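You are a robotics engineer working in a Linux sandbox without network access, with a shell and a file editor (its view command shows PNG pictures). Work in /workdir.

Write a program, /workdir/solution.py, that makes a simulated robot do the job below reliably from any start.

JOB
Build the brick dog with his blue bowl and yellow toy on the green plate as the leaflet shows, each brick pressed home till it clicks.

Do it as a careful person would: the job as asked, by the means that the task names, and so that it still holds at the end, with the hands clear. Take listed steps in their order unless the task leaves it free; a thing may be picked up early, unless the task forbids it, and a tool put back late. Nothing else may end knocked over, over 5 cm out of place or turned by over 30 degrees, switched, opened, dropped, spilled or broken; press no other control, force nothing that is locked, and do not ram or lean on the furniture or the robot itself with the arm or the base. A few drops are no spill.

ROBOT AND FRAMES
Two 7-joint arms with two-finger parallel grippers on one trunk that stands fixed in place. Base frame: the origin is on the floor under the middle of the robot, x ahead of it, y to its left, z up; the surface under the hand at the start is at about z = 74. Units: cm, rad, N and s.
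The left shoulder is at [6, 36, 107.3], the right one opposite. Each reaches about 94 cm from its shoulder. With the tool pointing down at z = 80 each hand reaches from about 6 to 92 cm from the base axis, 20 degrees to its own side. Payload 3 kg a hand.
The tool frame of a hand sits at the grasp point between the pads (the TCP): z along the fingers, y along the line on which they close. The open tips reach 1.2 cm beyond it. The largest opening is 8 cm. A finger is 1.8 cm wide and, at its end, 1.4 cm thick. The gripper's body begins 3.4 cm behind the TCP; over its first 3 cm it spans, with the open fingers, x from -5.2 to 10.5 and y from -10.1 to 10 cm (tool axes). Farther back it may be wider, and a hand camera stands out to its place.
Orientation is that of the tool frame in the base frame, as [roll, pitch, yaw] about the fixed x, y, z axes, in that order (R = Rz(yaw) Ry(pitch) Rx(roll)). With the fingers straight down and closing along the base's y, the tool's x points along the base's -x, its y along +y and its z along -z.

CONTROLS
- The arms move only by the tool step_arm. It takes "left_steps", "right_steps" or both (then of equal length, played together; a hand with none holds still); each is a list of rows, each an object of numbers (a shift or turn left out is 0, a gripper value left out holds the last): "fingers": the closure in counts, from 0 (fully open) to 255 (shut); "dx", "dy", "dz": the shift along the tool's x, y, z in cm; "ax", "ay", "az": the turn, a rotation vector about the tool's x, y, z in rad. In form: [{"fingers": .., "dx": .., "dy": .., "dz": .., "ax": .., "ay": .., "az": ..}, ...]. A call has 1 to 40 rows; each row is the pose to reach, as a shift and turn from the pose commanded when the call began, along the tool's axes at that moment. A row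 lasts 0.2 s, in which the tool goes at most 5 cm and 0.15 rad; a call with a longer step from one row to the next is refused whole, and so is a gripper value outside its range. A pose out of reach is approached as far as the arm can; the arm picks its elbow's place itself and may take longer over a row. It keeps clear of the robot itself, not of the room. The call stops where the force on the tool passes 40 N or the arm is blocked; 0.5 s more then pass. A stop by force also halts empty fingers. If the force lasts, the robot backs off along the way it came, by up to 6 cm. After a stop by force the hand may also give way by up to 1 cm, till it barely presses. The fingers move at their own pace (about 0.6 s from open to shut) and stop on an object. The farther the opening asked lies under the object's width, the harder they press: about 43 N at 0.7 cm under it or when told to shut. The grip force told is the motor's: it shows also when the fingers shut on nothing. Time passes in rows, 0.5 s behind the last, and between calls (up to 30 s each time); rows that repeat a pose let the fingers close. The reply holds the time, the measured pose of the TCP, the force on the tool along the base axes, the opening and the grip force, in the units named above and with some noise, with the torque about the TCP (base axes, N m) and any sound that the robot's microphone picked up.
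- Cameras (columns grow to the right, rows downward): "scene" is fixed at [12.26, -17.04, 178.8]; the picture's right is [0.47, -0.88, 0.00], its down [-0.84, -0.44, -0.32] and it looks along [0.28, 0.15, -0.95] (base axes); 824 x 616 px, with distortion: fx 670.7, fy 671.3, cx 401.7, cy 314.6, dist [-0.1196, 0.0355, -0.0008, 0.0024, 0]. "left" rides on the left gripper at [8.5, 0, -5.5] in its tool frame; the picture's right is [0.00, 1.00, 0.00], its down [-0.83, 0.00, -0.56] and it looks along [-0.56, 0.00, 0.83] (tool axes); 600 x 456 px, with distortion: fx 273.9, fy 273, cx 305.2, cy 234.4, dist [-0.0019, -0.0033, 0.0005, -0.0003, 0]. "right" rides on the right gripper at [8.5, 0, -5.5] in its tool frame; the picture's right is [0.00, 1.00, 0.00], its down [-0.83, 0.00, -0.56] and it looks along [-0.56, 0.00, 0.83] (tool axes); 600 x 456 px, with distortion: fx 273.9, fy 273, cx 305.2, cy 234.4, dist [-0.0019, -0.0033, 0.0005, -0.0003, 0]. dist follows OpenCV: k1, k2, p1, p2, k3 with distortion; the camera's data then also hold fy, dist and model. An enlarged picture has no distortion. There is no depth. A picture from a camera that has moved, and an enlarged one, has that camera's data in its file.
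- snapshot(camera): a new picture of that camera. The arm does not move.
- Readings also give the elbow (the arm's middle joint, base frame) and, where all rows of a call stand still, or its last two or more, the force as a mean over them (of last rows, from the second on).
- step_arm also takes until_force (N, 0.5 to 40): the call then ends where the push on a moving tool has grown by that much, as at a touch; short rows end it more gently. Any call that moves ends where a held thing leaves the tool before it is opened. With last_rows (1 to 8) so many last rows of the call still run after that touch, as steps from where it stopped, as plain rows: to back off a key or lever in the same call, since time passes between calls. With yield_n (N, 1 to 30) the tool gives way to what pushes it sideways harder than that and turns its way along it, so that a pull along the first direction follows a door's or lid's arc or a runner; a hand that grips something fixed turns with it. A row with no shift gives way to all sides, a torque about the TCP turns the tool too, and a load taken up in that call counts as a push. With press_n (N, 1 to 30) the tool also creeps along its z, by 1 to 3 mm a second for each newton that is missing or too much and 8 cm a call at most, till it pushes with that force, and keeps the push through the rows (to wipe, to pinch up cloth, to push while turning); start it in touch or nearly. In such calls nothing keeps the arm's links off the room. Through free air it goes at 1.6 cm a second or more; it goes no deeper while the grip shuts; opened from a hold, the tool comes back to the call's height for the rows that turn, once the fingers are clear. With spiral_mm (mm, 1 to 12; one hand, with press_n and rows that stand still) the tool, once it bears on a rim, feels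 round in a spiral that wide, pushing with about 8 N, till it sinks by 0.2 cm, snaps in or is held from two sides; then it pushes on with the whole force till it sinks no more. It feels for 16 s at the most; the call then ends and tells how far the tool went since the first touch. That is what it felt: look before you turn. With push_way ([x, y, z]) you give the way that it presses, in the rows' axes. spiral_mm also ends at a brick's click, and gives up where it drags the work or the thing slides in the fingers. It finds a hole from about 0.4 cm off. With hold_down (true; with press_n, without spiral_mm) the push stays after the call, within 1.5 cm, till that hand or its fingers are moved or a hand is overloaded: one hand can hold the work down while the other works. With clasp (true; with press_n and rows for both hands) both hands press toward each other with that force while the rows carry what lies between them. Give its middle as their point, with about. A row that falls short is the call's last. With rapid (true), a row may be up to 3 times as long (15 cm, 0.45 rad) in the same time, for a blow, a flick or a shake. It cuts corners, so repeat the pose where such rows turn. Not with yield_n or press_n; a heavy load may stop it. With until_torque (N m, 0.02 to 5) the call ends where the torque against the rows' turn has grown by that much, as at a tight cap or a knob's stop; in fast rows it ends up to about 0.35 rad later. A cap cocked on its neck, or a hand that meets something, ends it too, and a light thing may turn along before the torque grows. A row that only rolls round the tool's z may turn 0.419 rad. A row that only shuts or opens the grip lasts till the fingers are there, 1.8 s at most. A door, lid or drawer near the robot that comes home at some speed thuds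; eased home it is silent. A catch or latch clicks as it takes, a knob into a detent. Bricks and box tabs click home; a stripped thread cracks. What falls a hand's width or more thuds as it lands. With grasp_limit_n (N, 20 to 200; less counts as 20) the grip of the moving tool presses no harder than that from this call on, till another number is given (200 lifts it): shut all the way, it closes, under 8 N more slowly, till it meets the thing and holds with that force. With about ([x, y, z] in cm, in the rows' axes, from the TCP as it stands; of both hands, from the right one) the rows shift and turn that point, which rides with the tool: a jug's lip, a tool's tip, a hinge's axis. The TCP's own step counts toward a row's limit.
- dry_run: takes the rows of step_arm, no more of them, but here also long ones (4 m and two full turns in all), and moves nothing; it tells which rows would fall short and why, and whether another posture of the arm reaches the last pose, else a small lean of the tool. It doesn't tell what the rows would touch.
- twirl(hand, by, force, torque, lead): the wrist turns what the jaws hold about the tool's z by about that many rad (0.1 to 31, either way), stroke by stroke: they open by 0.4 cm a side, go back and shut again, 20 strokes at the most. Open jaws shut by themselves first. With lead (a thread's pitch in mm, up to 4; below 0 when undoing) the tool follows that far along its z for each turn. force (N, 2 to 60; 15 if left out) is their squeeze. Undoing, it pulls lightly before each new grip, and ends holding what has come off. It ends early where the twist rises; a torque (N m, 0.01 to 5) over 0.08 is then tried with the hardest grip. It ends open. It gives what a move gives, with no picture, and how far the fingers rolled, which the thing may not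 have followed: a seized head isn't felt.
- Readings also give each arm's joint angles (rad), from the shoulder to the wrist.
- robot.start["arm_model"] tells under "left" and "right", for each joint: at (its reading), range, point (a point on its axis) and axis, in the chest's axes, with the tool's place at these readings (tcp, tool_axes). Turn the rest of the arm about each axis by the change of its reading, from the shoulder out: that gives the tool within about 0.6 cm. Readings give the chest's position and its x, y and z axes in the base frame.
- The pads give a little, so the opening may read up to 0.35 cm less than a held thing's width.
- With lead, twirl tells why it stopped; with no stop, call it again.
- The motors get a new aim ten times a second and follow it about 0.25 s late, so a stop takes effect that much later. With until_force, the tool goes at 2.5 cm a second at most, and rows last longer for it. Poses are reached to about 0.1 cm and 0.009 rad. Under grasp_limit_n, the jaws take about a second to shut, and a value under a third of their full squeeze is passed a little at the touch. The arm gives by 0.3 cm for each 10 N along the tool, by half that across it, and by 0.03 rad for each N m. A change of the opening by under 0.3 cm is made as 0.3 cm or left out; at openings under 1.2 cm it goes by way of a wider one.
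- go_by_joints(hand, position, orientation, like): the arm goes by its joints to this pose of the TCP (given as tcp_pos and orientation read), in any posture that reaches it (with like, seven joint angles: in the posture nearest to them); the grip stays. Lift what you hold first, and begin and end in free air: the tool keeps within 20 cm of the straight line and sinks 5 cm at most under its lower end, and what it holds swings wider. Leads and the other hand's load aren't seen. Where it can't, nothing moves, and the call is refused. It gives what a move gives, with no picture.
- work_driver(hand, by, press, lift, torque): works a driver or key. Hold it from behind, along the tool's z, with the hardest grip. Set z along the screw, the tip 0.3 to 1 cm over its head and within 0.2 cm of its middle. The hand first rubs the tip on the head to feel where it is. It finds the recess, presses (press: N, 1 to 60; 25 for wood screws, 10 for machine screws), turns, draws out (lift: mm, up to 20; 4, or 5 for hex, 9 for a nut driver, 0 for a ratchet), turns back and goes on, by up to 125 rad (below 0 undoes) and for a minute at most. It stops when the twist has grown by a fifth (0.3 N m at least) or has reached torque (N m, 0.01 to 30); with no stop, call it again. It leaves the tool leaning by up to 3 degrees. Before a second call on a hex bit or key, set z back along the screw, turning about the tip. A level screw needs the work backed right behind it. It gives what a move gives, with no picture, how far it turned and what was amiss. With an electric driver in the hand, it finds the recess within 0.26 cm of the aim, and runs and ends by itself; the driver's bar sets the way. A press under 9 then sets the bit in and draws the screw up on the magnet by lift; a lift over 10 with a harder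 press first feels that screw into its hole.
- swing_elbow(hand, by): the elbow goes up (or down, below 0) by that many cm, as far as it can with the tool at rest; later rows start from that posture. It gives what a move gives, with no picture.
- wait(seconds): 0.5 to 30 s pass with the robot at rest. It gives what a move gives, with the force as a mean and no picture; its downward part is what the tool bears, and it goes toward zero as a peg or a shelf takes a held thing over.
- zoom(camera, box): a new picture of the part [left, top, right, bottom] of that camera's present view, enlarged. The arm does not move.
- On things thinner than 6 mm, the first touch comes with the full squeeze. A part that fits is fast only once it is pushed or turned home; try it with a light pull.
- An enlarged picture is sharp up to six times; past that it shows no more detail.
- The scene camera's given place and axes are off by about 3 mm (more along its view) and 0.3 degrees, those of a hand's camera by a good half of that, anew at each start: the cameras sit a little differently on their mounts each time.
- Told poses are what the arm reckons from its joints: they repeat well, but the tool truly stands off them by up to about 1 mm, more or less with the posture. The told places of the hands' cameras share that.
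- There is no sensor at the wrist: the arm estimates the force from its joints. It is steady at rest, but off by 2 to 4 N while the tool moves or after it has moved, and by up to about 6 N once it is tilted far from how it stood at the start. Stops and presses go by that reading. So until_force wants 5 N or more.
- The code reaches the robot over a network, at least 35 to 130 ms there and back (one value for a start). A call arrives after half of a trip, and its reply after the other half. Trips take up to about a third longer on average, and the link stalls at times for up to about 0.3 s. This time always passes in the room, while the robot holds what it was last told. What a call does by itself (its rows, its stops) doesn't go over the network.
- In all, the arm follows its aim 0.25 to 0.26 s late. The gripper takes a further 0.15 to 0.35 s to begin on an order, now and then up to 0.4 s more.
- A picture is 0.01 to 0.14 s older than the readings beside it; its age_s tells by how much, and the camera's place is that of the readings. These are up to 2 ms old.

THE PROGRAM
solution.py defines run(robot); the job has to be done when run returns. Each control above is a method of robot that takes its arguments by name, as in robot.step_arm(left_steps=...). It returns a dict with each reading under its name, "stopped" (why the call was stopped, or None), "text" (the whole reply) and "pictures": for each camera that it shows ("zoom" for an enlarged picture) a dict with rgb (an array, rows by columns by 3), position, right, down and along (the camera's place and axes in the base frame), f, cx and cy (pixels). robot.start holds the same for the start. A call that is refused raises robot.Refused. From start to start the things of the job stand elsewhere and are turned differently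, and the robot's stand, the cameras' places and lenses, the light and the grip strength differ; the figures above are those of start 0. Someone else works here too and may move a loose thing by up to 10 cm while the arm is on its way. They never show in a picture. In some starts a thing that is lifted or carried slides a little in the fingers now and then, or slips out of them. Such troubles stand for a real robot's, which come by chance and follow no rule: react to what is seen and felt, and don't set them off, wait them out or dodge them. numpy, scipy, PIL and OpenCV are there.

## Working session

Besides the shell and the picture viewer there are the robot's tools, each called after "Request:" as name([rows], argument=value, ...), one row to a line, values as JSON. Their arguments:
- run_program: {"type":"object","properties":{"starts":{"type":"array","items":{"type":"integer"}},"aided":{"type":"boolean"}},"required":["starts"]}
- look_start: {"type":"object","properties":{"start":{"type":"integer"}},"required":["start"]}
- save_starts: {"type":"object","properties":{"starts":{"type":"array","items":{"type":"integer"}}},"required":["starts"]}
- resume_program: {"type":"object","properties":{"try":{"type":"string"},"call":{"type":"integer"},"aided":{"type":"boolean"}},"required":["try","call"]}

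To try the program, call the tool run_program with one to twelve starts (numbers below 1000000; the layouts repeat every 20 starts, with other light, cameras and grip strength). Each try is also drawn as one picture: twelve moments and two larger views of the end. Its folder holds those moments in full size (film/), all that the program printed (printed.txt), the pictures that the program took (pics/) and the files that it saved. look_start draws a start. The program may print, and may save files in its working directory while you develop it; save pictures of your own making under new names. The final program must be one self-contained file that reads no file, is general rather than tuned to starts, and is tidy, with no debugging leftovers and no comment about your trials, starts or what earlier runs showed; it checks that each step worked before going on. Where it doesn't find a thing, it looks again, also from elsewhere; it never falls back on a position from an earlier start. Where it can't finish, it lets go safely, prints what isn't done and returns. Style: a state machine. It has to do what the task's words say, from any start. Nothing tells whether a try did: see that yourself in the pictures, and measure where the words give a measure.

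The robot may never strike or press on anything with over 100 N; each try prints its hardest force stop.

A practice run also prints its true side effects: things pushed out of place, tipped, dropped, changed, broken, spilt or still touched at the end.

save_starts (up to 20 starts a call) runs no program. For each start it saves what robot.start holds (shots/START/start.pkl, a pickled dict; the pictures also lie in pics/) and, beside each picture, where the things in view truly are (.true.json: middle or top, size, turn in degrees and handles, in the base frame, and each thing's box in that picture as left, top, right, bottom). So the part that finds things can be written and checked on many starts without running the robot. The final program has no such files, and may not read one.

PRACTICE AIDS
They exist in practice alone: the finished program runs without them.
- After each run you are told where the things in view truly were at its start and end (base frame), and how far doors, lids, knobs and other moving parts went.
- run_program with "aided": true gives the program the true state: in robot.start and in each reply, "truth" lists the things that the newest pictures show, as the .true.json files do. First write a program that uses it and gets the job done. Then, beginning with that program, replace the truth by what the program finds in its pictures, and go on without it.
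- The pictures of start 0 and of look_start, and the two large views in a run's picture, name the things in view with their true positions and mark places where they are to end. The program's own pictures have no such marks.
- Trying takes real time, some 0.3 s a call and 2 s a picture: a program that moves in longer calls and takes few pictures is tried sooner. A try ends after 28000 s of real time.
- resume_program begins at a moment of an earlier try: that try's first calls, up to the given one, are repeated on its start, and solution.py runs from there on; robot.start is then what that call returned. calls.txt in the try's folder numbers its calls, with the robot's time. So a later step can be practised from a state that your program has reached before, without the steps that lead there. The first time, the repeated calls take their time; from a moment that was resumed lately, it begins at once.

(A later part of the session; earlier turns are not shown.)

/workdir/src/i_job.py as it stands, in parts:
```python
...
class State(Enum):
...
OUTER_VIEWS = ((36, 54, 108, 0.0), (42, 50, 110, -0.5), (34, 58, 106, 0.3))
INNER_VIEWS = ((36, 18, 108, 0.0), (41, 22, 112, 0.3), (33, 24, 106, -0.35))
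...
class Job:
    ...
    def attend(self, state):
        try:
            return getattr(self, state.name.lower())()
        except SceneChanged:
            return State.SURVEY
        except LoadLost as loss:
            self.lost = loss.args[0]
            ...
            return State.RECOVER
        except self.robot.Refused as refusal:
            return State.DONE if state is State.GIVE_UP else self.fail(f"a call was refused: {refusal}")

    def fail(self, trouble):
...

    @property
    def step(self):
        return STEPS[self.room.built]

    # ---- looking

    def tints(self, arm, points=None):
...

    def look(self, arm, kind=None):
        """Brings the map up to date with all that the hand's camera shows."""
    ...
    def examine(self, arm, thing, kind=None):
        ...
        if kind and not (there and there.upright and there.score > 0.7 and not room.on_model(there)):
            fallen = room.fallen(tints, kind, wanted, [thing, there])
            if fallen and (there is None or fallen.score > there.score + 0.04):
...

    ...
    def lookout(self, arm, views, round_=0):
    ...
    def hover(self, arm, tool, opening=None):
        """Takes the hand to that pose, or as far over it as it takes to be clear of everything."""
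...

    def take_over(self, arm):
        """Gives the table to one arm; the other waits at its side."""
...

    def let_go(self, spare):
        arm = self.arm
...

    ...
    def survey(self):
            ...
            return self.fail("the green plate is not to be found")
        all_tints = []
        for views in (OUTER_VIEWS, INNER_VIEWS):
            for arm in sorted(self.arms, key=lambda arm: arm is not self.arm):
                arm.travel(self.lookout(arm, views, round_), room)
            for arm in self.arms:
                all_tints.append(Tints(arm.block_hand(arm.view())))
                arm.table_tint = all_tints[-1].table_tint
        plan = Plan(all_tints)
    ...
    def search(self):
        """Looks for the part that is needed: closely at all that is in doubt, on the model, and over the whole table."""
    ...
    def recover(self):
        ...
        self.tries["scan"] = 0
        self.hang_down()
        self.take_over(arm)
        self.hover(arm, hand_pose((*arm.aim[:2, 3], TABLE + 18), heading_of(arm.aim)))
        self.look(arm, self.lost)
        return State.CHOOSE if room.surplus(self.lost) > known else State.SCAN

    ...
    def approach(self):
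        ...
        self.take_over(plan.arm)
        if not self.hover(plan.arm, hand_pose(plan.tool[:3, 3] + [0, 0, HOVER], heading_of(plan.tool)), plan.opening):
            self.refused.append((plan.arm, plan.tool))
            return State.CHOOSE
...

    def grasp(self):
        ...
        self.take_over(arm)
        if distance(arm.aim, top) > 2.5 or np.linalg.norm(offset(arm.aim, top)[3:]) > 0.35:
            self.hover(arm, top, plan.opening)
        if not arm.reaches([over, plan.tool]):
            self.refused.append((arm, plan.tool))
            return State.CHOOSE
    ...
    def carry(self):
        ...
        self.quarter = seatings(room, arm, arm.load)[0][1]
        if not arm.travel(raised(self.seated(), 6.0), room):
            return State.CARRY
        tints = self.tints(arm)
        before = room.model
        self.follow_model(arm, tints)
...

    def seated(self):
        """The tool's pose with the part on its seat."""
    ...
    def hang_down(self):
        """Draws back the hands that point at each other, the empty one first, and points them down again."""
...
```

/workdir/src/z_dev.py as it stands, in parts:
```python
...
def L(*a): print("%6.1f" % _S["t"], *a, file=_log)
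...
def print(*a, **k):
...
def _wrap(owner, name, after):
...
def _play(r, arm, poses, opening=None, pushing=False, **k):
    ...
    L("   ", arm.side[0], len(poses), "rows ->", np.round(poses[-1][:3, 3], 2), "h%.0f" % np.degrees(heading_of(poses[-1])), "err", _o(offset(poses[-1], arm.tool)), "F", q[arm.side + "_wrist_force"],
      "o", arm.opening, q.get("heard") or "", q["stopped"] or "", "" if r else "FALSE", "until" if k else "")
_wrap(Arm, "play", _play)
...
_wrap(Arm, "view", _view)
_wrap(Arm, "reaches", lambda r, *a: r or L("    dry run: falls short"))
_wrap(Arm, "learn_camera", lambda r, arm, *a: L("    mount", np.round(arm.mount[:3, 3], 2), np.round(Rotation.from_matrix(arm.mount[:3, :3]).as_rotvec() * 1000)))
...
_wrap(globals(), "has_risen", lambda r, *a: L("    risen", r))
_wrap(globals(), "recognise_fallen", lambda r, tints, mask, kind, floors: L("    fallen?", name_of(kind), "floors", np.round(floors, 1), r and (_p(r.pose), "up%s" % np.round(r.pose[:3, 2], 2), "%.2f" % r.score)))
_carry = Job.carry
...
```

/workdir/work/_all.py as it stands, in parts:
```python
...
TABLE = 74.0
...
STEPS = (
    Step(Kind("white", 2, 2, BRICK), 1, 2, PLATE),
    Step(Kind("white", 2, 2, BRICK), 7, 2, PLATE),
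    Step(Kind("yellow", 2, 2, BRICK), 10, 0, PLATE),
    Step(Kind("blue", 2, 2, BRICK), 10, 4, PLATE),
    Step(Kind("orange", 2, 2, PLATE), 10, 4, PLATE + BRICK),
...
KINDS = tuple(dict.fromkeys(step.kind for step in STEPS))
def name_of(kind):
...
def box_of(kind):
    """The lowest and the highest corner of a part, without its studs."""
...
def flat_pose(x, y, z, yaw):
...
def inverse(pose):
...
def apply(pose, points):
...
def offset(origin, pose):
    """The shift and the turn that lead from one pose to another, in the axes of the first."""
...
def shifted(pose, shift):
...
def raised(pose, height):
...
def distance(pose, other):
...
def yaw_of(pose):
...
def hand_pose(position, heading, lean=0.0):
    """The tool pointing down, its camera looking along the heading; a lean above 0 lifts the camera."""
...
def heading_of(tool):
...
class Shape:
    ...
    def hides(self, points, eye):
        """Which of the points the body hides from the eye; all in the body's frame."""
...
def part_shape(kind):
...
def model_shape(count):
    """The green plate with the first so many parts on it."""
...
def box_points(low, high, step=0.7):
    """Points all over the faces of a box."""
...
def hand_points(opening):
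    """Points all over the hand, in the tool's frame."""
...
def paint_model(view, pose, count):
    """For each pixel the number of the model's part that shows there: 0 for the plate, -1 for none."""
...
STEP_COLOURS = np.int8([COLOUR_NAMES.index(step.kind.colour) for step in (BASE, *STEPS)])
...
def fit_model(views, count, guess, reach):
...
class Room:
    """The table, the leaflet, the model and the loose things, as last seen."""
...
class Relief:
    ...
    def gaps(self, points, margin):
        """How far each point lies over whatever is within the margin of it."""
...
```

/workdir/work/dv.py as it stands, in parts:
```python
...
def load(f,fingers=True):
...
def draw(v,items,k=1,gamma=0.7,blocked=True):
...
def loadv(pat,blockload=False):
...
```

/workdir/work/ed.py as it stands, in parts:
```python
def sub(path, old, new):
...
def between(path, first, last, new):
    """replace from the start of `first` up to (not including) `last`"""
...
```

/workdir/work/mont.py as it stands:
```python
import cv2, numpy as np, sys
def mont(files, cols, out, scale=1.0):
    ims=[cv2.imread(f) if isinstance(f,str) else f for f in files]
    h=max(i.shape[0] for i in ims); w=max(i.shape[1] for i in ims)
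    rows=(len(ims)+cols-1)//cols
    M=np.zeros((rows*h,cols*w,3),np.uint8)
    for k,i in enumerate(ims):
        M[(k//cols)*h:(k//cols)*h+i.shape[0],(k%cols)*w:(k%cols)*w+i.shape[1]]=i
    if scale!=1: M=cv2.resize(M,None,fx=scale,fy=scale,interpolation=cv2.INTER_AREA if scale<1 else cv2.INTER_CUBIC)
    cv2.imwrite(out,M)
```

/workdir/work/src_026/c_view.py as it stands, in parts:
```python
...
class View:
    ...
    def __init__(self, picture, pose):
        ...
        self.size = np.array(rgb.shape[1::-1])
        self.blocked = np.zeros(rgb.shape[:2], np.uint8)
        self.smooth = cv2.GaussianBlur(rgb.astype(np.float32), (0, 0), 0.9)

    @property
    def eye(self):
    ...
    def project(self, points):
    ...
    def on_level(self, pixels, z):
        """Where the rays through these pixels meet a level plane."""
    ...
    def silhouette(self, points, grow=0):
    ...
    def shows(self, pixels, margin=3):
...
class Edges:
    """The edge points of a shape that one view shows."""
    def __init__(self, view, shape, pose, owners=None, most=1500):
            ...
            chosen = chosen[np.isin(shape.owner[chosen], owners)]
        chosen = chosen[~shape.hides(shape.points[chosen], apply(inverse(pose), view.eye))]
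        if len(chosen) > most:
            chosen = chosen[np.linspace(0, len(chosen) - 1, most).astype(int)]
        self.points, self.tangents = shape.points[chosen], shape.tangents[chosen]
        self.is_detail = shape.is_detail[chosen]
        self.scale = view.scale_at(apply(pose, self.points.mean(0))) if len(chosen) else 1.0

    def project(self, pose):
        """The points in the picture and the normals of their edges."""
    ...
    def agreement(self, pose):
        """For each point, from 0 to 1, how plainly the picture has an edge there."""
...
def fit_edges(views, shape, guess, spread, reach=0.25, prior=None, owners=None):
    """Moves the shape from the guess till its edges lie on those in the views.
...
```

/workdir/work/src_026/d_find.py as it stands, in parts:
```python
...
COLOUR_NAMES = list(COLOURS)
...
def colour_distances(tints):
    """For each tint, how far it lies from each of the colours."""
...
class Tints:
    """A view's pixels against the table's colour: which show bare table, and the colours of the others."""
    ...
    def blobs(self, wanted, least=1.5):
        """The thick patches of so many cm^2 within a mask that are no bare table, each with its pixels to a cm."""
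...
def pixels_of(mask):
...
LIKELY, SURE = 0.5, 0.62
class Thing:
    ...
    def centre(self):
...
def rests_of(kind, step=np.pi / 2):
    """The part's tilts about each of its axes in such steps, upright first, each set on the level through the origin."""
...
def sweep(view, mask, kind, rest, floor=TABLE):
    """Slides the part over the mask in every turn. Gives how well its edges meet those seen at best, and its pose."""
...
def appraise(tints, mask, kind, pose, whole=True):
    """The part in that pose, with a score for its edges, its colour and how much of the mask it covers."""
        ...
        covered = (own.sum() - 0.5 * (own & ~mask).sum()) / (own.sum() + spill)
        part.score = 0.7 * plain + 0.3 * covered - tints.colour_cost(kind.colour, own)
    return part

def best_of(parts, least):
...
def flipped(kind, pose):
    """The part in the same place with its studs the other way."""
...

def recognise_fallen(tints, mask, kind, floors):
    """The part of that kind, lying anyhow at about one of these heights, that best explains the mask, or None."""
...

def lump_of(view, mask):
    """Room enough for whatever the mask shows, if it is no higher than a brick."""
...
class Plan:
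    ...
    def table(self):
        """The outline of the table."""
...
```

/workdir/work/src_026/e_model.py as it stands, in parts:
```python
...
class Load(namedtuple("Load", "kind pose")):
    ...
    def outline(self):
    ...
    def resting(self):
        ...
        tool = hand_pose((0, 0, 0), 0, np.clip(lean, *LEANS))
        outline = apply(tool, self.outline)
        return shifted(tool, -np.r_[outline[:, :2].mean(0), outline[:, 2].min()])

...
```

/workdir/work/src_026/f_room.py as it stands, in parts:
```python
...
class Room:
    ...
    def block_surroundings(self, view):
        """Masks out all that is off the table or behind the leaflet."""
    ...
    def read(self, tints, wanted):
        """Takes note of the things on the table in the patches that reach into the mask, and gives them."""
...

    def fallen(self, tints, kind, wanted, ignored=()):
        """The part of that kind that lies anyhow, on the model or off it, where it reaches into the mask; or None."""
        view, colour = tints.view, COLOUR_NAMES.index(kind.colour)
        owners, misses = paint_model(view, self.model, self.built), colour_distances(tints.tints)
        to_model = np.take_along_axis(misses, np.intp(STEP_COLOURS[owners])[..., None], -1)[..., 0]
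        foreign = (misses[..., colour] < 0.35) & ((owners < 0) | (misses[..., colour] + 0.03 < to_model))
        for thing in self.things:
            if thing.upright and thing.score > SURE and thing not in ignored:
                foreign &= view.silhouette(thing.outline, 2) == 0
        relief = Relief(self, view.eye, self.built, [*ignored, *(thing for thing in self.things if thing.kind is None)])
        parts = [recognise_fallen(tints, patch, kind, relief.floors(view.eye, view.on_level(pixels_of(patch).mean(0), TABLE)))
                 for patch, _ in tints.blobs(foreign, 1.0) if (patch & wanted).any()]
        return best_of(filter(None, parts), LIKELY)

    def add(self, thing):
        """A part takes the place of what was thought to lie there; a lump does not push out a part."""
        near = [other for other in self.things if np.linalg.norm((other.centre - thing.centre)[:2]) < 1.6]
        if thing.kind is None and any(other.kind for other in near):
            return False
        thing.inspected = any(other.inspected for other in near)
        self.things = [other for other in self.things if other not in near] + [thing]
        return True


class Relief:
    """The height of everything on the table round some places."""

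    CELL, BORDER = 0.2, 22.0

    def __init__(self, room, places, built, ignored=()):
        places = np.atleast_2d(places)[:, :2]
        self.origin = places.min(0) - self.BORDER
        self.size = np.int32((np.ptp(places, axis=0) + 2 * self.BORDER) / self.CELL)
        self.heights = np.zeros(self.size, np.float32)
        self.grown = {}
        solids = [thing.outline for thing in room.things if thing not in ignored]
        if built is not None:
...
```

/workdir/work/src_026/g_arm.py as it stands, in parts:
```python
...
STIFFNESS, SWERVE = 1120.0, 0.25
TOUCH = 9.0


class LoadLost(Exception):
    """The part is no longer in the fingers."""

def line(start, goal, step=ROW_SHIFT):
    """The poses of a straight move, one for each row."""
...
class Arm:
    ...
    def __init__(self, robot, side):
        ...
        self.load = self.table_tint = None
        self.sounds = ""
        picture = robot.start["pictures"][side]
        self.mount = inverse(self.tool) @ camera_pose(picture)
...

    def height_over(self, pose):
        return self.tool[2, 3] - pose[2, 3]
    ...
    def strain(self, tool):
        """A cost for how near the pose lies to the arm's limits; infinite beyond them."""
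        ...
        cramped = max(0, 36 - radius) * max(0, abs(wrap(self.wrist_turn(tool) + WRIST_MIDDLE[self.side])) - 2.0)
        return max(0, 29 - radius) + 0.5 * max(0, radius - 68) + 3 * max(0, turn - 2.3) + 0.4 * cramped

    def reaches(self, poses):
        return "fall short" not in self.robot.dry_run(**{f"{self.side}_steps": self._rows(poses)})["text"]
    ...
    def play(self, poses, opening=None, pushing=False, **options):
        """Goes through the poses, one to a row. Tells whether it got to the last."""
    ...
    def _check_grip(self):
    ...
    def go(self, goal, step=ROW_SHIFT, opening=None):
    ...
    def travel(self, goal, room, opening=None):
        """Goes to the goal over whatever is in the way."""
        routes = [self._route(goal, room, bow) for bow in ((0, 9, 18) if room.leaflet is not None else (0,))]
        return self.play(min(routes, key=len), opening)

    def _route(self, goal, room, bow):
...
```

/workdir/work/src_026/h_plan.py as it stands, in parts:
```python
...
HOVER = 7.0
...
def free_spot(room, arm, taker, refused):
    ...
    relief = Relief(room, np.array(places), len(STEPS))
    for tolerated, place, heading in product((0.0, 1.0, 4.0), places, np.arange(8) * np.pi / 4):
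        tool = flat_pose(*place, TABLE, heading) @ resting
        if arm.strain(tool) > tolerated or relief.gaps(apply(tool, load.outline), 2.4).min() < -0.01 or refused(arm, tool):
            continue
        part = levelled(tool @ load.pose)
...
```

```bash
cd /workdir/work; cat > e1.py <<'E'
from ed import *
# ---- arm: posture
sub('g_arm.py','''TOUCH = 9.0
''','''TOUCH = 9.0
# Nearer to the shoulder than this, a hand at the shoulder's height forces the elbow aside.
ELBOW_ROOM = 32.5
''')
sub('g_arm.py','''def line(start, goal''','''class Stuck(Exception):
    """An arm does not get out of the other's way."""


def line(start, goal''')
sub('g_arm.py','''        self.sounds = ""
        picture''','''        self.sounds, self.hindered = "", False
        picture''')
sub('g_arm.py','''    def height_over(self, pose):''','''    @property
    def wound_up(self):
        """Whether the elbow has swung so far round that the joints may be near their ends."""
        return self.hindered or abs(self.reply[f"{self.side}_joint angles"][2]) > 0.9

    def height_over(self, pose):''')
sub('g_arm.py','''        return max(0, 29 - radius) + 0.5''','''        return 0.7 * max(0, 31 - radius) + 0.5''')
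sub('g_arm.py','''    def reaches(self, poses):''','''    def with_elbow_room(self, tool):
        outward = tool[:2, 3] - self.shoulder
        return shifted(tool, (*(outward * max(0, ELBOW_ROOM / np.linalg.norm(outward) - 1)), 0))

    def reaches(self, poses):''')
sub('g_arm.py','''        return self.play(min(routes, key=len), opening)
''','''        self.hindered = not self.play(min(routes, key=len), opening)
        return not self.hindered

    def unwind(self, goal):
        """Goes to the goal by the joints, into a posture like the one that the arm began in."""
        self.reply = self.robot.go_by_joints(hand=self.side, position=goal[:3, 3].tolist(),
                                             orientation=Rotation.from_matrix(goal[:3, :3]).as_euler("xyz").tolist(),
                                             like=list(self.robot.start[f"{self.side}_joint angles"]))
        self.aim, self.doubt, self.hindered = self.tool, 0.05 ** 2, False
        if distance(self.aim, goal) > 3:
            raise Stuck(f"the {self.side} arm is stuck")
        if self.load:
            self._check_grip()
''')
between('i_job.py','    def take_over(self, arm):','    def let_go(','''    def park(self, arm):
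        """Takes the hand to its own side of the table, and unwinds the arm if need be."""
        pose = self.lookout(arm, OUTER_VIEWS)
        if distance(arm.aim, pose) > 1 and not arm.travel(pose, self.room):
            arm.go(raised(arm.with_elbow_room(arm.aim), max(0, TABLE + 20 - arm.aim[2, 3])))
        if arm.wound_up:
            arm.unwind(pose)

    def take_over(self, arm):
        """Gives the table to one arm; the other waits at its side."""
        for other in sorted(self.arms, key=lambda other: other is not self.arm):
            if other is not arm or arm.wound_up:
                self.park(other)
        self.arm = arm

''')
sub('i_job.py','''        except self.robot.Refused as refusal:
            return State.DONE if state is State.GIVE_UP else self.fail(f"a call was refused: {refusal}")''','''        except (Stuck, self.robot.Refused) as trouble:
            return State.DONE if state is State.GIVE_UP else self.fail(str(trouble))''')
sub('i_job.py','''        all_tints = []
        for views in (OUTER_VIEWS, INNER_VIEWS):
            for arm in sorted(self.arms, key=lambda arm: arm is not self.arm):
                arm.travel(self.lookout(arm, views, round_), room)
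''','''        all_tints = []
        for views in (OUTER_VIEWS, INNER_VIEWS):
            for arm in sorted(self.arms, key=lambda arm: arm is not self.arm):
                if not arm.travel(self.lookout(arm, views, round_), room):
                    self.park(arm)
''')
sub('i_job.py','''        for arm in self.arms:
            arm.travel(self.lookout(arm, OUTER_VIEWS), room)
            self.look(arm)''','''        for arm in self.arms:
            self.park(arm)
            self.look(arm)''')
sub('i_job.py','''        self.hang_down()
        self.take_over(arm)
        self.hover(arm, hand_pose((*arm.aim[:2, 3], TABLE + 18), heading_of(arm.aim)))
''','''        self.hang_down()
        above = hand_pose((*arm.aim[:2, 3], TABLE + 18), heading_of(arm.aim))
        self.take_over(arm)
        self.hover(arm, arm.with_elbow_room(above))
''')
sub('i_job.py','''        if not self.hover(plan.arm, hand_pose(plan.tool[:3, 3] + [0, 0, HOVER], heading_of(plan.tool)), plan.opening):
''','''        above = hand_pose(plan.tool[:3, 3] + [0, 0, HOVER], heading_of(plan.tool))
        if not self.hover(plan.arm, plan.arm.with_elbow_room(above), plan.opening):
''')
sub('i_job.py','''        if not arm.travel(raised(self.seated(), 6.0), room):
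            return State.CARRY
''','''        if not arm.travel(raised(self.seated(), 6.0), room):
            self.tries["carry"] += 1
            return State.CARRY if self.tries["carry"] % 2 else State.SET_DOWN
''')
sub('i_job.py','''        if distance(arm.aim, top) > 2.5 or np.linalg.norm(offset(arm.aim, top)[3:]) > 0.35:
            self.hover(arm, top, plan.opening)
        if not arm.reaches([over, plan.tool]):
''','''        there = distance(arm.aim, top) < 2.5 and np.linalg.norm(offset(arm.aim, top)[3:]) < 0.35
        if not (there or self.hover(arm, top, plan.opening)) or not arm.reaches([over, plan.tool]):
''')
# ---- resting: keep the fingertips off the table
sub('e_model.py','''        outline = apply(tool, self.outline)
        return shifted(tool, -np.r_[outline[:, :2].mean(0), outline[:, 2].min()])''','''        outline, hand = apply(tool, self.outline), apply(tool, hand_points(self.width))
        return shifted(tool, -np.r_[outline[:, :2].mean(0), min(outline[:, 2].min(), hand[:, 2].min() - 0.1)])''')
sub('h_plan.py','''    for tolerated, place, heading in product((0.0, 1.0, 4.0), places, np.arange(8) * np.pi / 4):
        tool = flat_pose(*place, TABLE, heading) @ resting
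        if arm.strain(tool) > tolerated or relief.gaps(apply(tool, load.outline), 2.4).min() < -0.01 or refused(arm, tool):
''','''    demands = ((0.0, 2.4), (1.0, 2.4), (4.0, 2.4), (9.0, 1.2))
    for (tolerated, margin), place, heading in product(demands, places, np.arange(8) * np.pi / 4):
        tool = flat_pose(*place, TABLE, heading) @ resting
        if arm.strain(tool) > tolerated or relief.gaps(apply(tool, load.outline), margin).min() < -0.01 or refused(arm, tool):
''')
sub('z_dev.py','''      "o", arm.opening, q.get''','''      "o", arm.opening, "j%.1f/%.1f/%.1f" % tuple(q[arm.side + "_joint angles"][i] for i in (2, 4, 6)), q.get''')
sub('z_dev.py','''_wrap(Arm, "reaches"''','''_wrap(Arm, "unwind", lambda r, arm, *a: L("    UNWIND", arm.side, arm.reply[arm.side + "_joint angles"]))
_wrap(Arm, "reaches"''')
E
python e1.py; grep -n "hindered\|wound_up" ../src/*.py | cut -c1-140
```

```text
../src/g_arm.py:38:        self.sounds, self.hindered = "", False
../src/g_arm.py:53:    def wound_up(self):
../src/g_arm.py:55:        return self.hindered or abs(self.reply[f"{self.side}_joint angles"][2]) > 0.9
../src/g_arm.py:160:        self.hindered = not self.play(min(routes, key=len), opening)
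../src/g_arm.py:161:        return not self.hindered
../src/g_arm.py:168:        self.aim, self.doubt, self.hindered = self.tool, 0.05 ** 2, False
../src/i_job.py:172:        if arm.wound_up:
../src/i_job.py:178:            if other is not arm or arm.wound_up:
```

```bash
cd /workdir/work; cat > e2.py <<'E'
from ed import *
sub('c_view.py','''        self.blocked = np.zeros(rgb.shape[:2], np.uint8)
''','''        self.blocked = np.zeros(rgb.shape[:2], np.uint8)
        # Shapes, each with its pose, that may stand in front of what is looked for.
        self.covers = []
''')
sub('c_view.py','''        chosen = chosen[~shape.hides(shape.points[chosen], apply(inverse(pose), view.eye))]
''','''        chosen = chosen[~shape.hides(shape.points[chosen], apply(inverse(pose), view.eye))]
        count = len(chosen)
        for cover, place in view.covers:
            chosen = chosen[~cover.hides(apply(inverse(place) @ pose, shape.points[chosen]), apply(inverse(place), view.eye))]
        self.uncovered = len(chosen) / max(1, count)
''')
sub('d_find.py','''        part.score = 0.7 * plain + 0.3 * covered - tints''','''        part.score = 0.7 * plain * min(1, 0.4 + 0.75 * edges.uncovered) + 0.3 * covered - tints''')
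between('d_find.py','def recognise_fallen(','def lump_of(','''def recognise_fallen(tints, mask, kind, floors, guesses):
    """Parts of that kind that could explain the mask, lying anyhow at about one of these heights or as guessed."""
    def fitted(pose):
        for reach in (0.2, 0.1):
            pose = fit_edges([tints.view], part_shape(kind), pose, np.repeat((0.6, 0.15), 3), reach).pose
        return appraise(tints, mask, kind, pose)

    swept = [sweep(tints.view, mask, kind, rest, floor) for floor in floors for rest in rests_of(kind, np.pi / 10)]
    swept = [pose for _, pose in sorted(swept, key=lambda guess: -guess[0])[:12] if pose is not None]
    parts = [fitted(pose) for pose in (*guesses, *swept)]
    return parts + [fitted(flipped(kind, part.pose)) for part in sorted(parts, key=lambda part: -part.score)[:3]]


''')
between('f_room.py','    def fallen(','    def add(','''    def fallen(self, tints, kind, wanted, ignored=()):
        """The part of that kind that lies anyhow, on the model or off it, where it reaches into the mask; or None."""
        view, colour, shape = tints.view, COLOUR_NAMES.index(kind.colour), model_shape(self.built)
        fit = fit_model([view], self.built, self.model, 0.3)
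        model = fit.pose if fit.support > 0.4 and distance(fit.pose, self.model) < 0.6 else self.model
        owners, misses = paint_model(view, model, self.built), colour_distances(tints.tints)
        to_model = np.take_along_axis(misses, np.intp(STEP_COLOURS[owners])[..., None], -1)[..., 0]
        foreign = (misses[..., colour] < 0.35) & ((owners < 0) | (misses[..., colour] + 0.03 < to_model))
        for thing in self.things:
            if thing.upright and thing.score > SURE and thing not in ignored:
                foreign &= view.silhouette(thing.outline, 2) == 0
        relief = Relief(self, view.eye, self.built, [*ignored, *(thing for thing in self.things if thing.kind is None)])
        behind = Edges(view, shape, model, most=4000)
        showing = behind.agreement(model) if len(behind.points) else np.zeros(0)
        guesses = [thing.pose for thing in ignored if thing.kind == kind]
        view.covers, parts = [(shape, model)], []
        for patch, _ in tints.blobs(foreign, 1.0):
            if (patch & wanted).any():
                floors = relief.floors(view.eye, view.on_level(pixels_of(patch).mean(0), TABLE))
                parts += recognise_fallen(tints, patch, kind, floors, guesses)
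        for part in parts:
            local = inverse(part.pose)
            hidden = part_shape(kind).hides(apply(local @ model, behind.points), apply(local, view.eye))
            part.score -= max(0, showing[hidden].sum() / (hidden.sum() + 20) - 0.25)
        return best_of([part for part in parts if self.bears(part, relief)], LIKELY)

    def bears(self, part, relief):
        """Whether the part can rest in that pose: borne round its middle, and neither inside the model nor the table."""
        points = np.r_[apply(part.pose, box_points(*box_of(part.kind), 0.4)), part.outline]
        local = apply(inverse(self.model), points)
        inside = max(np.minimum(local - low, high - local).min(1).max() for low, high in model_shape(self.built).boxes)
        borne = np.float32(points[relief.gaps(points, 0.2) < 0.55, :2])
        return (max(inside, TABLE - points[:, 2].min()) < 0.55 and len(borne) > 2
                and cv2.pointPolygonTest(cv2.convexHull(borne), part.centre[:2].tolist(), True) > -0.4)

''')
sub('i_job.py','''room.fallen(tints, kind, wanted, [thing, there])''','''room.fallen(tints, kind, wanted, [thing, there] if there else [thing])''')
sub('z_dev.py','''_wrap(globals(), "recognise_fallen", lambda r, tints, mask, kind, floors: L("    fallen?", name_of(kind), "floors", np.round(floors, 1), r and''','''_wrap(Room, "fallen", lambda r, room, tints, kind, *a: L("    fallen?", name_of(kind), r and''')
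E
python e2.py; cat > fa.py <<'E'
# fa.py run_start... : rerun the fallen search on every view in which the run did it
from dv import *
import re,time
for run in sys.argv[1:]:
    lim=99
    if ':' in run: run,lim=run.split(':'); lim=int(lim)
    L=open('/workdir/runs/%s/log.txt'%run).read().split('\n'); seen=[]; 
    for l in L:
        if ' pic ' in l: pic=l.split()[-1]
        m=re.search(r'fallen\? (\w+ \dx\d \w+)',l)
        if m and (not seen or seen[-1][0]!=pic): seen.append([pic,m.group(1),''])
        k=re.search(r"'(\[.*?\])', 'up(\[.*?\])', '(.*?)'",l) if m else None
        if k: seen[-1][2]+='%s u%.2f %s '%(k.group(1),float(k.group(2)[1:-1].split()[2]),k.group(3))
    for pic,name,old in seen[:lim]:
        v=loadv(run+'/'+pic,True); R=v.room; R.block_surroundings(v); t=Tints(v,v.d['tint']); kind=[k for k in KINDS if name_of(k)==name][0]; t0=time.time()
        near=[th for th in R.things if th.kind==kind and not th.upright or th.kind and v.shows(v.project(th.centre)) and np.linalg.norm(v.project(th.centre)-v.size/2)<60 and 'SCAN' not in pic]
        p=R.fallen(t,kind,t.filled,near)
        print(run[4:],pic[:12],name[:9],'|',p and '[%.2f %.2f %.2f y%.0f] u%.2f %.2f'%(*p.pose[:3,3],np.degrees(yaw_of(p.pose)),p.pose[2,2],p.score),'| was',old[:50],'%.0fs'%(time.time()-t0),flush=True)
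E
(python fa.py 026_start8:12 026_start6:8 026_start13 > fa1.txt 2>&1 &  python fa.py 026_start11 026_start1:10 026_start3 026_start16:3 > fa2.txt 2>&1; wait); cat fa1.txt | head -40; cat fa2.txt
```

```text
start8 v066_3_RECOV blue 2x2  | [42.61 -1.93 76.34 y8] u-1.00 0.88 | was [42.61 -1.93 76.34 y8.4] u-1.00 0.88  2s
start8 v068_3_APPRO blue 2x2  | [42.46 -1.94 76.38 y8] u-1.00 0.84 | was [42.46 -1.94 76.38 y8.2] u-1.00 0.84  2s
start8 v168_12_RECO beige 2x3 | [35.98 -3.21 75.61 y-109] u0.00 0.84 | was [35.98 -3.21 75.61 y-109.3] u0.00 0.84  4s
start8 v170_12_APPR beige 2x3 | [36.06 -3.34 75.60 y-110] u0.00 0.90 | was [36.06 -3.34 75.60 y-109.7] u0.00 0.90  4s
start8 v209_14_SCAN black 1x2 | [59.05 3.49 75.07 y-175] u-0.60 0.62 | was [41.35 -8.65 82.00 y-64.6] u-0.58 0.61  5s
start8 v211_14_APPR black 1x2 | [41.84 -9.29 81.11 y-164] u0.32 0.57 | was [41.90 -8.86 80.00 y105.4] u0.84 0.78  3s
start8 v216_14_SCAN black 1x2 | [40.76 -6.77 83.70 y5] u0.13 0.73 | was [40.77 -6.77 83.66 y4.7] u0.13 0.73 [45.53 -18.13  4s
start8 v218_14_APPR black 1x2 | [40.90 -7.23 81.28 y-0] u0.01 0.73 | was [40.90 -7.23 81.28 y-0.4] u0.01 0.75  2s
start8 v220_14_APPR black 1x2 | None | was  2s
start8 v223_14_SCAN black 1x2 | [40.85 -8.28 81.70 y119] u-0.01 0.54 | was [41.04 -8.17 81.06 y-90.4] u-0.94 0.56  2s
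start8 v228_14_SCAN black 1x2 | [40.85 -6.68 83.76 y6] u0.16 0.71 | was [40.94 -6.68 83.76 y7.0] u0.16 0.73  2s
start8 v230_14_APPR black 1x2 | [41.00 -7.20 81.31 y0] u0.02 0.72 | was [41.16 -7.20 81.31 y0.5] u0.02 0.77  2s
start6 v075_5_RECOV brown 2x8 | None | was [37.86 -15.29 78.91 y-174.8] u0.07 0.64  8s
start6 v080_5_APPRO brown 2x8 | [39.10 -14.19 76.67 y-178] u0.59 0.63 | was [35.84 -15.32 81.24 y-176.6] u0.02 0.74  14s
start6 v083_5_APPRO brown 2x8 | [37.19 -15.24 81.13 y-178] u0.01 0.61 | was [35.85 -15.27 81.50 y-177.3] u0.01 0.69  8s
start6 v086_5_SCAN_ brown 2x8 | [39.08 -14.20 76.34 y-1] u0.96 0.51 | was [40.08 -14.43 76.39 y175.3] u0.65 0.65  9s
start6 v088_5_SEARC brown 2x8 | None | was  10s
start6 v095_5_SEARC brown 2x8 | [39.17 -13.42 77.06 y12] u-0.36 0.58 | was [39.25 -13.43 77.10 y-169.7] u-0.35 0.57  14s
start6 v120_5_SEARC brown 2x8 | None | was  13s
start6 v150_5_SEARC brown 2x8 | None | was  14s
start13 v044_1_SCAN_ white 2x2 | [44.17 -13.22 75.42 y111] u0.97 0.84 | was [44.17 -13.22 75.42 y111.1] u0.97 0.84  2s
start13 v046_1_APPRO white 2x2 | [44.19 -13.33 75.27 y111] u0.97 0.89 | was [44.19 -13.33 75.27 y111.1] u0.97 0.89  2s
start13 v080_4_APPRO orange 2x | [39.96 -9.05 75.10 y-76] u-1.00 0.86 | was [39.96 -9.06 75.10 y-75.8] u-1.00 0.86  2s
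start13 v109_7_RECOV white 2x2 | [39.47 -5.89 75.50 y-149] u0.30 0.52 | was [38.46 -4.82 75.61 y31.0] u-0.00 0.89  2s
start13 v111_7_APPRO white 2x2 | [38.30 -4.89 75.90 y31] u0.00 0.83 | was [38.30 -4.89 75.90 y30.7] u0.00 0.86  2s
start13 v116_7_APPRO white 2x2 | [34.47 -4.70 75.61 y89] u-0.00 0.93 | was [34.46 -4.70 75.61 y89.1] u-0.00 0.93  2s
start13 v155_10_SCAN red 2x2 p | [44.94 -15.23 79.51 y71] u1.00 0.75 | was [44.94 -15.22 79.51 y71.0] u1.00 0.78  2s
start13 v157_10_APPR red 2x2 p | [45.01 -15.24 79.57 y71] u1.00 0.91 | was [45.01 -15.24 79.57 y70.9] u1.00 0.92  2s
start13 v196_14_SCAN black 1x2 | [61.49 12.46 75.16 y59] u-0.05 0.72 | was [44.97 -15.08 81.49 y115.1] u-0.05 0.54  8s
start13 v203_14_SCAN black 1x2 | [61.12 12.63 75.10 y60] u0.00 0.62 | was [45.59 -14.48 81.39 y126.6] u-0.04 0.55  6s
start13 v210_14_SCAN black 1x2 | [61.31 12.81 75.23 y60] u-0.03 0.54 | was  5s
start13 v231_14_SCAN black 1x2 | [61.89 11.50 75.56 y-20] u-0.85 0.64 | was  5s
start13 v254_14_SCAN black 1x2 | [61.87 11.51 75.51 y159] u-0.85 0.66 | was [45.62 -14.59 81.38 y124.7] u-0.04 0.50  7s
start13 v261_14_SCAN black 1x2 | [61.91 11.40 75.58 y-21] u-0.85 0.62 | was  5s
start13 v282_14_SCAN black 1x2 | [61.88 11.50 75.57 y-20] u-0.85 0.66 | was [41.46 -19.17 76.95 y103.9] u-0.29 0.55 [49.48 -14 9s
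start13 v303_14_SCAN black 1x2 | [61.69 10.99 74.88 y159] u0.76 0.66 | was [45.84 -15.07 81.65 y123.9] u-0.06 0.56  7s
start13 v310_14_SCAN black 1x2 | [61.86 11.45 75.56 y-21] u-0.85 0.67 | was  6s
start11 v111_8_RECOV brown 2x2 | [45.06 -36.47 75.87 y-3] u-0.00 0.81 | was [45.06 -36.47 75.87 y-2.6] u-0.00 0.81  2s
start11 v145_11_RECO brown 1x2 | [40.93 -40.78 74.69 y-118] u0.05 0.87 | was [40.93 -40.78 74.69 y-117.8] u0.05 0.87  2s
start11 v147_11_APPR brown 1x2 | [40.93 -40.70 74.79 y49] u-0.04 0.93 | was [40.93 -40.70 74.79 y49.2] u-0.04 0.93  2s
start11 v164_12_RECO beige 2x3 | [44.23 -24.02 76.67 y-11] u-0.95 0.91 | was [44.23 -24.02 76.67 y-10.9] u-0.95 0.91  4s
start11 v166_12_APPR beige 2x3 | [44.24 -24.02 76.67 y-11] u-0.95 0.88 | was [44.24 -24.02 76.67 y-11.1] u-0.95 0.88  6s
start11 v170_12_RECO beige 2x3 | [43.05 -5.49 76.42 y161] u-1.00 0.96 | was [43.05 -5.49 76.42 y161.3] u-1.00 0.96  4s
start11 v172_12_APPR beige 2x3 | [43.12 -5.42 76.41 y161] u-1.00 0.93 | was [43.12 -5.42 76.41 y161.3] u-1.00 0.93  4s
start11 v203_15_APPR brown 2x2 | [45.12 -36.54 75.72 y-2] u-0.01 0.86 | was [45.12 -36.54 75.72 y-2.3] u-0.01 0.86  2s
start11 v211_15_RECO brown 2x2 | [49.62 -26.28 77.57 y68] u1.00 0.87 | was [49.62 -26.28 77.57 y68.0] u1.00 0.87  2s
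start11 v212_15_RECO brown 2x2 | [49.62 -26.28 77.57 y68] u1.00 0.87 | was [49.77 -26.41 82.40 y-111.7] u-0.23 0.62  2s
start11 v215_15_APPR brown 2x2 | [49.59 -26.13 77.52 y68] u1.00 0.93 | was [49.59 -26.13 77.52 y68.0] u1.00 0.90  3s
start11 v217_15_APPR brown 2x2 | [49.59 -26.13 77.61 y68] u1.00 0.90 | was [49.59 -26.13 77.62 y67.9] u1.00 0.84  2s
start11 v230_16_SCAN black 1x2 | [41.93 -26.54 76.06 y-54] u-0.32 0.60 | was [41.08 -28.69 76.64 y-167.6] u0.63 0.62  7s
start11 v233_16_APPR black 1x2 | [41.30 -27.51 74.94 y35] u1.00 0.76 | was [41.30 -27.51 74.95 y35.5] u1.00 0.63  3s
start11 v235_16_APPR black 1x2 | None | was  2s
start11 v238_16_SCAN black 1x2 | [41.93 -26.54 76.07 y-54] u-0.32 0.64 | was [41.14 -28.67 76.61 y-166.0] u0.64 0.61  7s
start11 v241_16_APPR black 1x2 | [41.30 -27.49 74.96 y35] u1.00 0.74 | was [41.84 -28.03 75.86 y98.6] u0.43 0.64  3s
start11 v244_16_APPR black 1x2 | [41.30 -27.51 74.95 y36] u1.00 0.80 | was [42.05 -27.22 77.05 y-54.5] u-0.26 0.64  3s
start11 v246_16_APPR black 1x2 | [41.28 -27.52 74.96 y36] u1.00 0.77 | was [41.30 -27.58 75.04 y35.3] u1.00 0.69  3s
start11 v248_16_APPR black 1x2 | None | was  3s
start11 v251_16_SCAN black 1x2 | [39.78 -27.12 75.65 y99] u-0.04 0.61 | was [39.75 -26.90 75.78 y98.2] u-0.04 0.71  7s
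start11 v253_16_APPR black 1x2 | [41.28 -27.68 74.97 y35] u1.00 0.86 | was [41.28 -27.68 74.97 y35.3] u1.00 0.89  2s
start11 v255_16_APPR black 1x2 | [41.32 -27.53 74.97 y36] u1.00 0.77 | was [41.33 -27.54 74.98 y35.5] u1.00 0.61  3s
start1 v036_0_SCAN_ white 2x2 | [36.37 -22.29 74.88 y81] u1.00 0.96 | was [36.37 -22.29 74.88 y80.6] u1.00 0.96  3s
start1 v038_0_APPRO white 2x2 | [36.45 -22.41 74.81 y81] u1.00 0.97 | was [36.45 -22.41 74.81 y80.8] u1.00 0.97  2s
start1 v066_2_RECOV yellow 2x | [44.86 -17.58 74.93 y51] u1.00 0.87 | was [44.86 -17.58 74.93 y51.3] u1.00 0.91  2s
start1 v069_2_APPRO yellow 2x | [44.85 -17.52 74.95 y51] u1.00 0.73 | was  2s
start1 v071_2_RECOV yellow 2x | [44.83 -17.55 74.93 y51] u1.00 0.86 | was [44.83 -17.55 74.92 y51.4] u1.00 0.88  2s
start1 v073_2_APPRO yellow 2x | [45.04 -17.46 75.10 y52] u1.00 0.94 | was [45.04 -17.46 75.10 y51.5] u1.00 0.94  2s
start1 v101_5_RECOV brown 2x8 | [39.94 -27.75 75.00 y50] u0.98 0.87 | was [39.94 -27.75 75.00 y49.8] u0.98 0.89  11s
start1 v104_5_SEARC brown 2x8 | [40.01 -27.82 74.99 y50] u0.98 0.79 | was [40.01 -27.82 74.99 y49.8] u0.98 0.84  12s
start1 v108_5_SEARC brown 2x8 | [40.02 -27.80 74.94 y50] u0.98 0.90 | was [38.31 -33.44 80.44 y-127.7] u0.11 0.70  17s
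start1 v110_5_APPRO brown 2x8 | [40.01 -27.86 75.03 y50] u0.98 0.80 | was [36.64 -34.75 83.19 y-128.6] u0.02 0.65  13s
start3 v055_2_SCAN_ yellow 2x | [48.83 -10.60 74.99 y49] u1.00 0.88 | was [48.83 -10.60 74.99 y48.8] u1.00 0.89  2s
start3 v057_2_APPRO yellow 2x | [48.92 -10.61 74.99 y48] u1.00 0.94 | was [48.92 -10.61 74.99 y48.4] u1.00 0.94  2s
start3 v136_10_RECO red 2x2 p | [32.84 -15.55 75.01 y66] u-1.00 0.83 | was [32.84 -15.55 75.01 y65.6] u-1.00 0.83  2s
start3 v139_10_APPR red 2x2 p | [32.89 -15.61 75.06 y-115] u-1.00 0.94 | was [32.89 -15.61 75.06 y-114.6] u-1.00 0.94  2s
start3 v154_11_SCAN brown 1x2 | [51.19 -11.05 74.38 y103] u1.00 0.72 | was [50.58 -11.76 77.17 y-168.2] u-0.29 0.65  6s
start3 v156_11_APPR brown 1x2 | [50.73 -10.96 74.98 y102] u1.00 0.80 | was [50.81 -11.47 74.91 y102.3] u0.97 0.67  4s
start3 v191_13_RECO white 1x2 | [42.81 2.28 75.20 y17] u-0.61 0.88 | was [42.81 2.28 75.20 y16.7] u-0.61 0.88  5s
start3 v193_13_APPR white 1x2 | [42.75 2.47 75.05 y17] u-0.62 0.86 | was [42.75 2.47 75.05 y17.0] u-0.62 0.86  2s
start3 v196_13_APPR white 1x2 | [43.71 0.86 75.13 y19] u-0.59 0.80 | was [43.21 0.61 76.32 y20.9] u-0.60 0.69  2s
start3 v198_13_APPR white 1x2 | [43.68 0.85 75.14 y16] u-0.64 0.90 | was [43.68 0.85 75.14 y16.4] u-0.64 0.90  3s
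start3 v200_13_APPR white 1x2 | [43.83 0.95 74.98 y15] u-0.59 0.94 | was [43.83 0.95 74.97 y15.5] u-0.59 0.94  2s
start3 v203_13_APPR white 1x2 | [44.63 -0.60 75.69 y177] u0.42 0.78 | was [43.37 -0.61 75.00 y-178.7] u-0.63 0.95  2s
start3 v205_13_APPR white 1x2 | [43.33 -0.62 74.95 y-179] u-0.63 0.94 | was [43.33 -0.62 74.95 y-178.7] u-0.63 0.94  3s
start3 v233_15_SCAN brown 2x2 | None | was  1s
start3 v235_15_SCAN brown 2x2 | None | was  1s
start3 v242_15_SEAR brown 2x2 | [37.68 -27.85 75.54 y-40] u-0.00 0.85 | was [37.68 -27.85 75.54 y-39.7] u-0.00 0.85  2s
start3 v244_15_APPR brown 2x2 | [37.58 -27.81 75.56 y-40] u0.00 0.95 | was [37.58 -27.81 75.56 y-39.8] u0.00 0.95  2s
start16 v065_4_SCAN_ orange 2x | [56.42 -21.32 75.78 y-29] u0.88 0.77 | was [56.43 -21.31 75.78 y150.7] u0.87 0.78  3s
start16 v067_4_SEARC orange 2x | [56.39 -21.35 75.82 y-29] u0.89 0.89 | was [56.39 -21.34 75.82 y-29.5] u0.89 0.74  3s
start16 v095_4_SCAN_ orange 2x | [56.41 -21.31 75.83 y-29] u0.88 0.79 | was [56.42 -21.31 75.82 y-29.2] u0.88 0.80  3s
```

```bash
cd /workdir/work; cat > t31.py <<'E'
from dv import *
import sys
ob=Room.bears; log=[]
def bears(self,part,relief):
    points = np.r_[apply(part.pose, box_points(*box_of(part.kind), 0.4)), part.outline]
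    local = apply(inverse(self.model), points)
    inside = max(np.minimum(local - low, high - local).min(1).max() for low, high in model_shape(self.built).boxes)
    g=relief.gaps(points,.2); borne = np.float32(points[g < 0.55, :2])
    h=cv2.pointPolygonTest(cv2.convexHull(borne), part.centre[:2].tolist(), True) if len(borne)>2 else -9
    log.append((part.score,part,inside,TABLE-points[:,2].min(),g.min(),h)); return ob(self,part,relief)
Room.bears=bears
ims=[]
for a in sys.argv[1:]:
    run,n,step=a.split(':'); log.clear()
    v=loadv('%s/v%03d_'%(run,int(n)),True); R=v.room; R.block_surroundings(v); t=Tints(v,v.d['tint']); kind=STEPS[int(step)].kind
    near=[th for th in R.things if th.kind==kind and not th.upright]
    p=R.fallen(t,kind,t.filled,near); print(v.name)
    log.sort(key=lambda x:-x[0])
    for s,q,*r in log[:3]: print('  %.2f'%s,q.pose[:3,3].round(1),q.pose[:3,2].round(2),'inside %.2f table %.2f gap %.2f hull %.2f'%tuple(r))
    im=draw(v,[(part_shape(kind),log[0][1].pose)],blocked=False,gamma=.5); ims.append(im)
mont(ims,3,'/workdir/work/m0.png',.85)
E
python t31.py 026_start8:211:14 026_start8:216:14 026_start8:218:14 026_start13:109:7 026_start3:203:13 026_start6:86:5
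```

```text
start8 v211_14_APPROACH_z
  0.57 [41.8 -9.3 81.1] [-0.26  0.91  0.32] inside 0.12 table -5.60 gap -0.69 hull 0.24
  0.57 [41.5 -9.6 81.7] [-0.26  0.91  0.32] inside -0.41 table -6.18 gap -0.12 hull -0.01
  0.55 [41.6 -8.8 81.5] [ 0.26 -0.91 -0.32] inside 0.01 table -5.76 gap -0.54 hull 0.50
start8 v216_14_SCAN_z
  0.73 [40.8 -6.8 83.7] [-0.   -0.99  0.13] inside -0.27 table -7.97 gap -0.25 hull 0.21
  0.68 [40.8 -6.8 83.8] [-0.   -0.99  0.13] inside -0.49 table -8.19 gap -0.04 hull 0.27
  0.64 [40.8 -6.8 83.7] [-0.   -0.99  0.13] inside -0.43 table -8.12 gap -0.10 hull -0.17
start8 v218_14_APPROACH_z
  0.73 [40.9 -7.2 81.3] [-0.01 -1.    0.01] inside -0.14 table -5.55 gap -2.58 hull -0.02
  0.72 [40.9 -7.2 81.1] [-0.01 -1.    0.01] inside -0.13 table -5.47 gap -2.67 hull -0.05
  0.71 [41.  -7.2 81.3] [-0.01 -1.    0.01] inside -0.14 table -5.52 gap -2.61 hull 0.28
start13 v109_7_RECOVER_z
  0.52 [39.5 -5.9 75.5] [-0.49  0.82  0.3 ] inside -4.02 table 0.04 gap -0.04 hull 0.58
  0.51 [38.5 -4.3 76.1] [ 0.49 -0.82 -0.3 ] inside -3.94 table -0.00 gap 0.00 hull 0.99
  0.47 [39.1 -5.8 77. ] [ 0.2   0.15 -0.97] inside -3.16 table -0.38 gap 0.38 hull -0.33
start3 v203_13_APPROACH_z
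  0.78 [44.6 -0.6 75.7] [-0.91 -0.02  0.42] inside -0.28 table -0.94 gap -0.26 hull 0.42
  0.76 [43.9 -0.6 76.1] [ 0.81  0.02 -0.58] inside -0.43 table -1.08 gap -0.10 hull 0.62
  0.48 [45.3 -0.6 76.8] [-0.95 -0.02  0.32] inside -0.58 table -1.24 gap 0.05 hull 0.08
start6 v086_5_SCAN_z
  0.52 [ 40.1 -14.4  76.4] [0.04 0.76 0.65] inside 0.64 table -0.98 gap -5.49 hull 1.31
  0.51 [ 39.1 -14.2  76.3] [-0.09  0.28  0.96] inside 0.25 table -1.27 gap -5.12 hull 1.56
  0.48 [ 39.5 -13.8  76.9] [-0.27 -0.    0.96] inside 0.25 table -1.22 gap -5.25 hull 1.52
```

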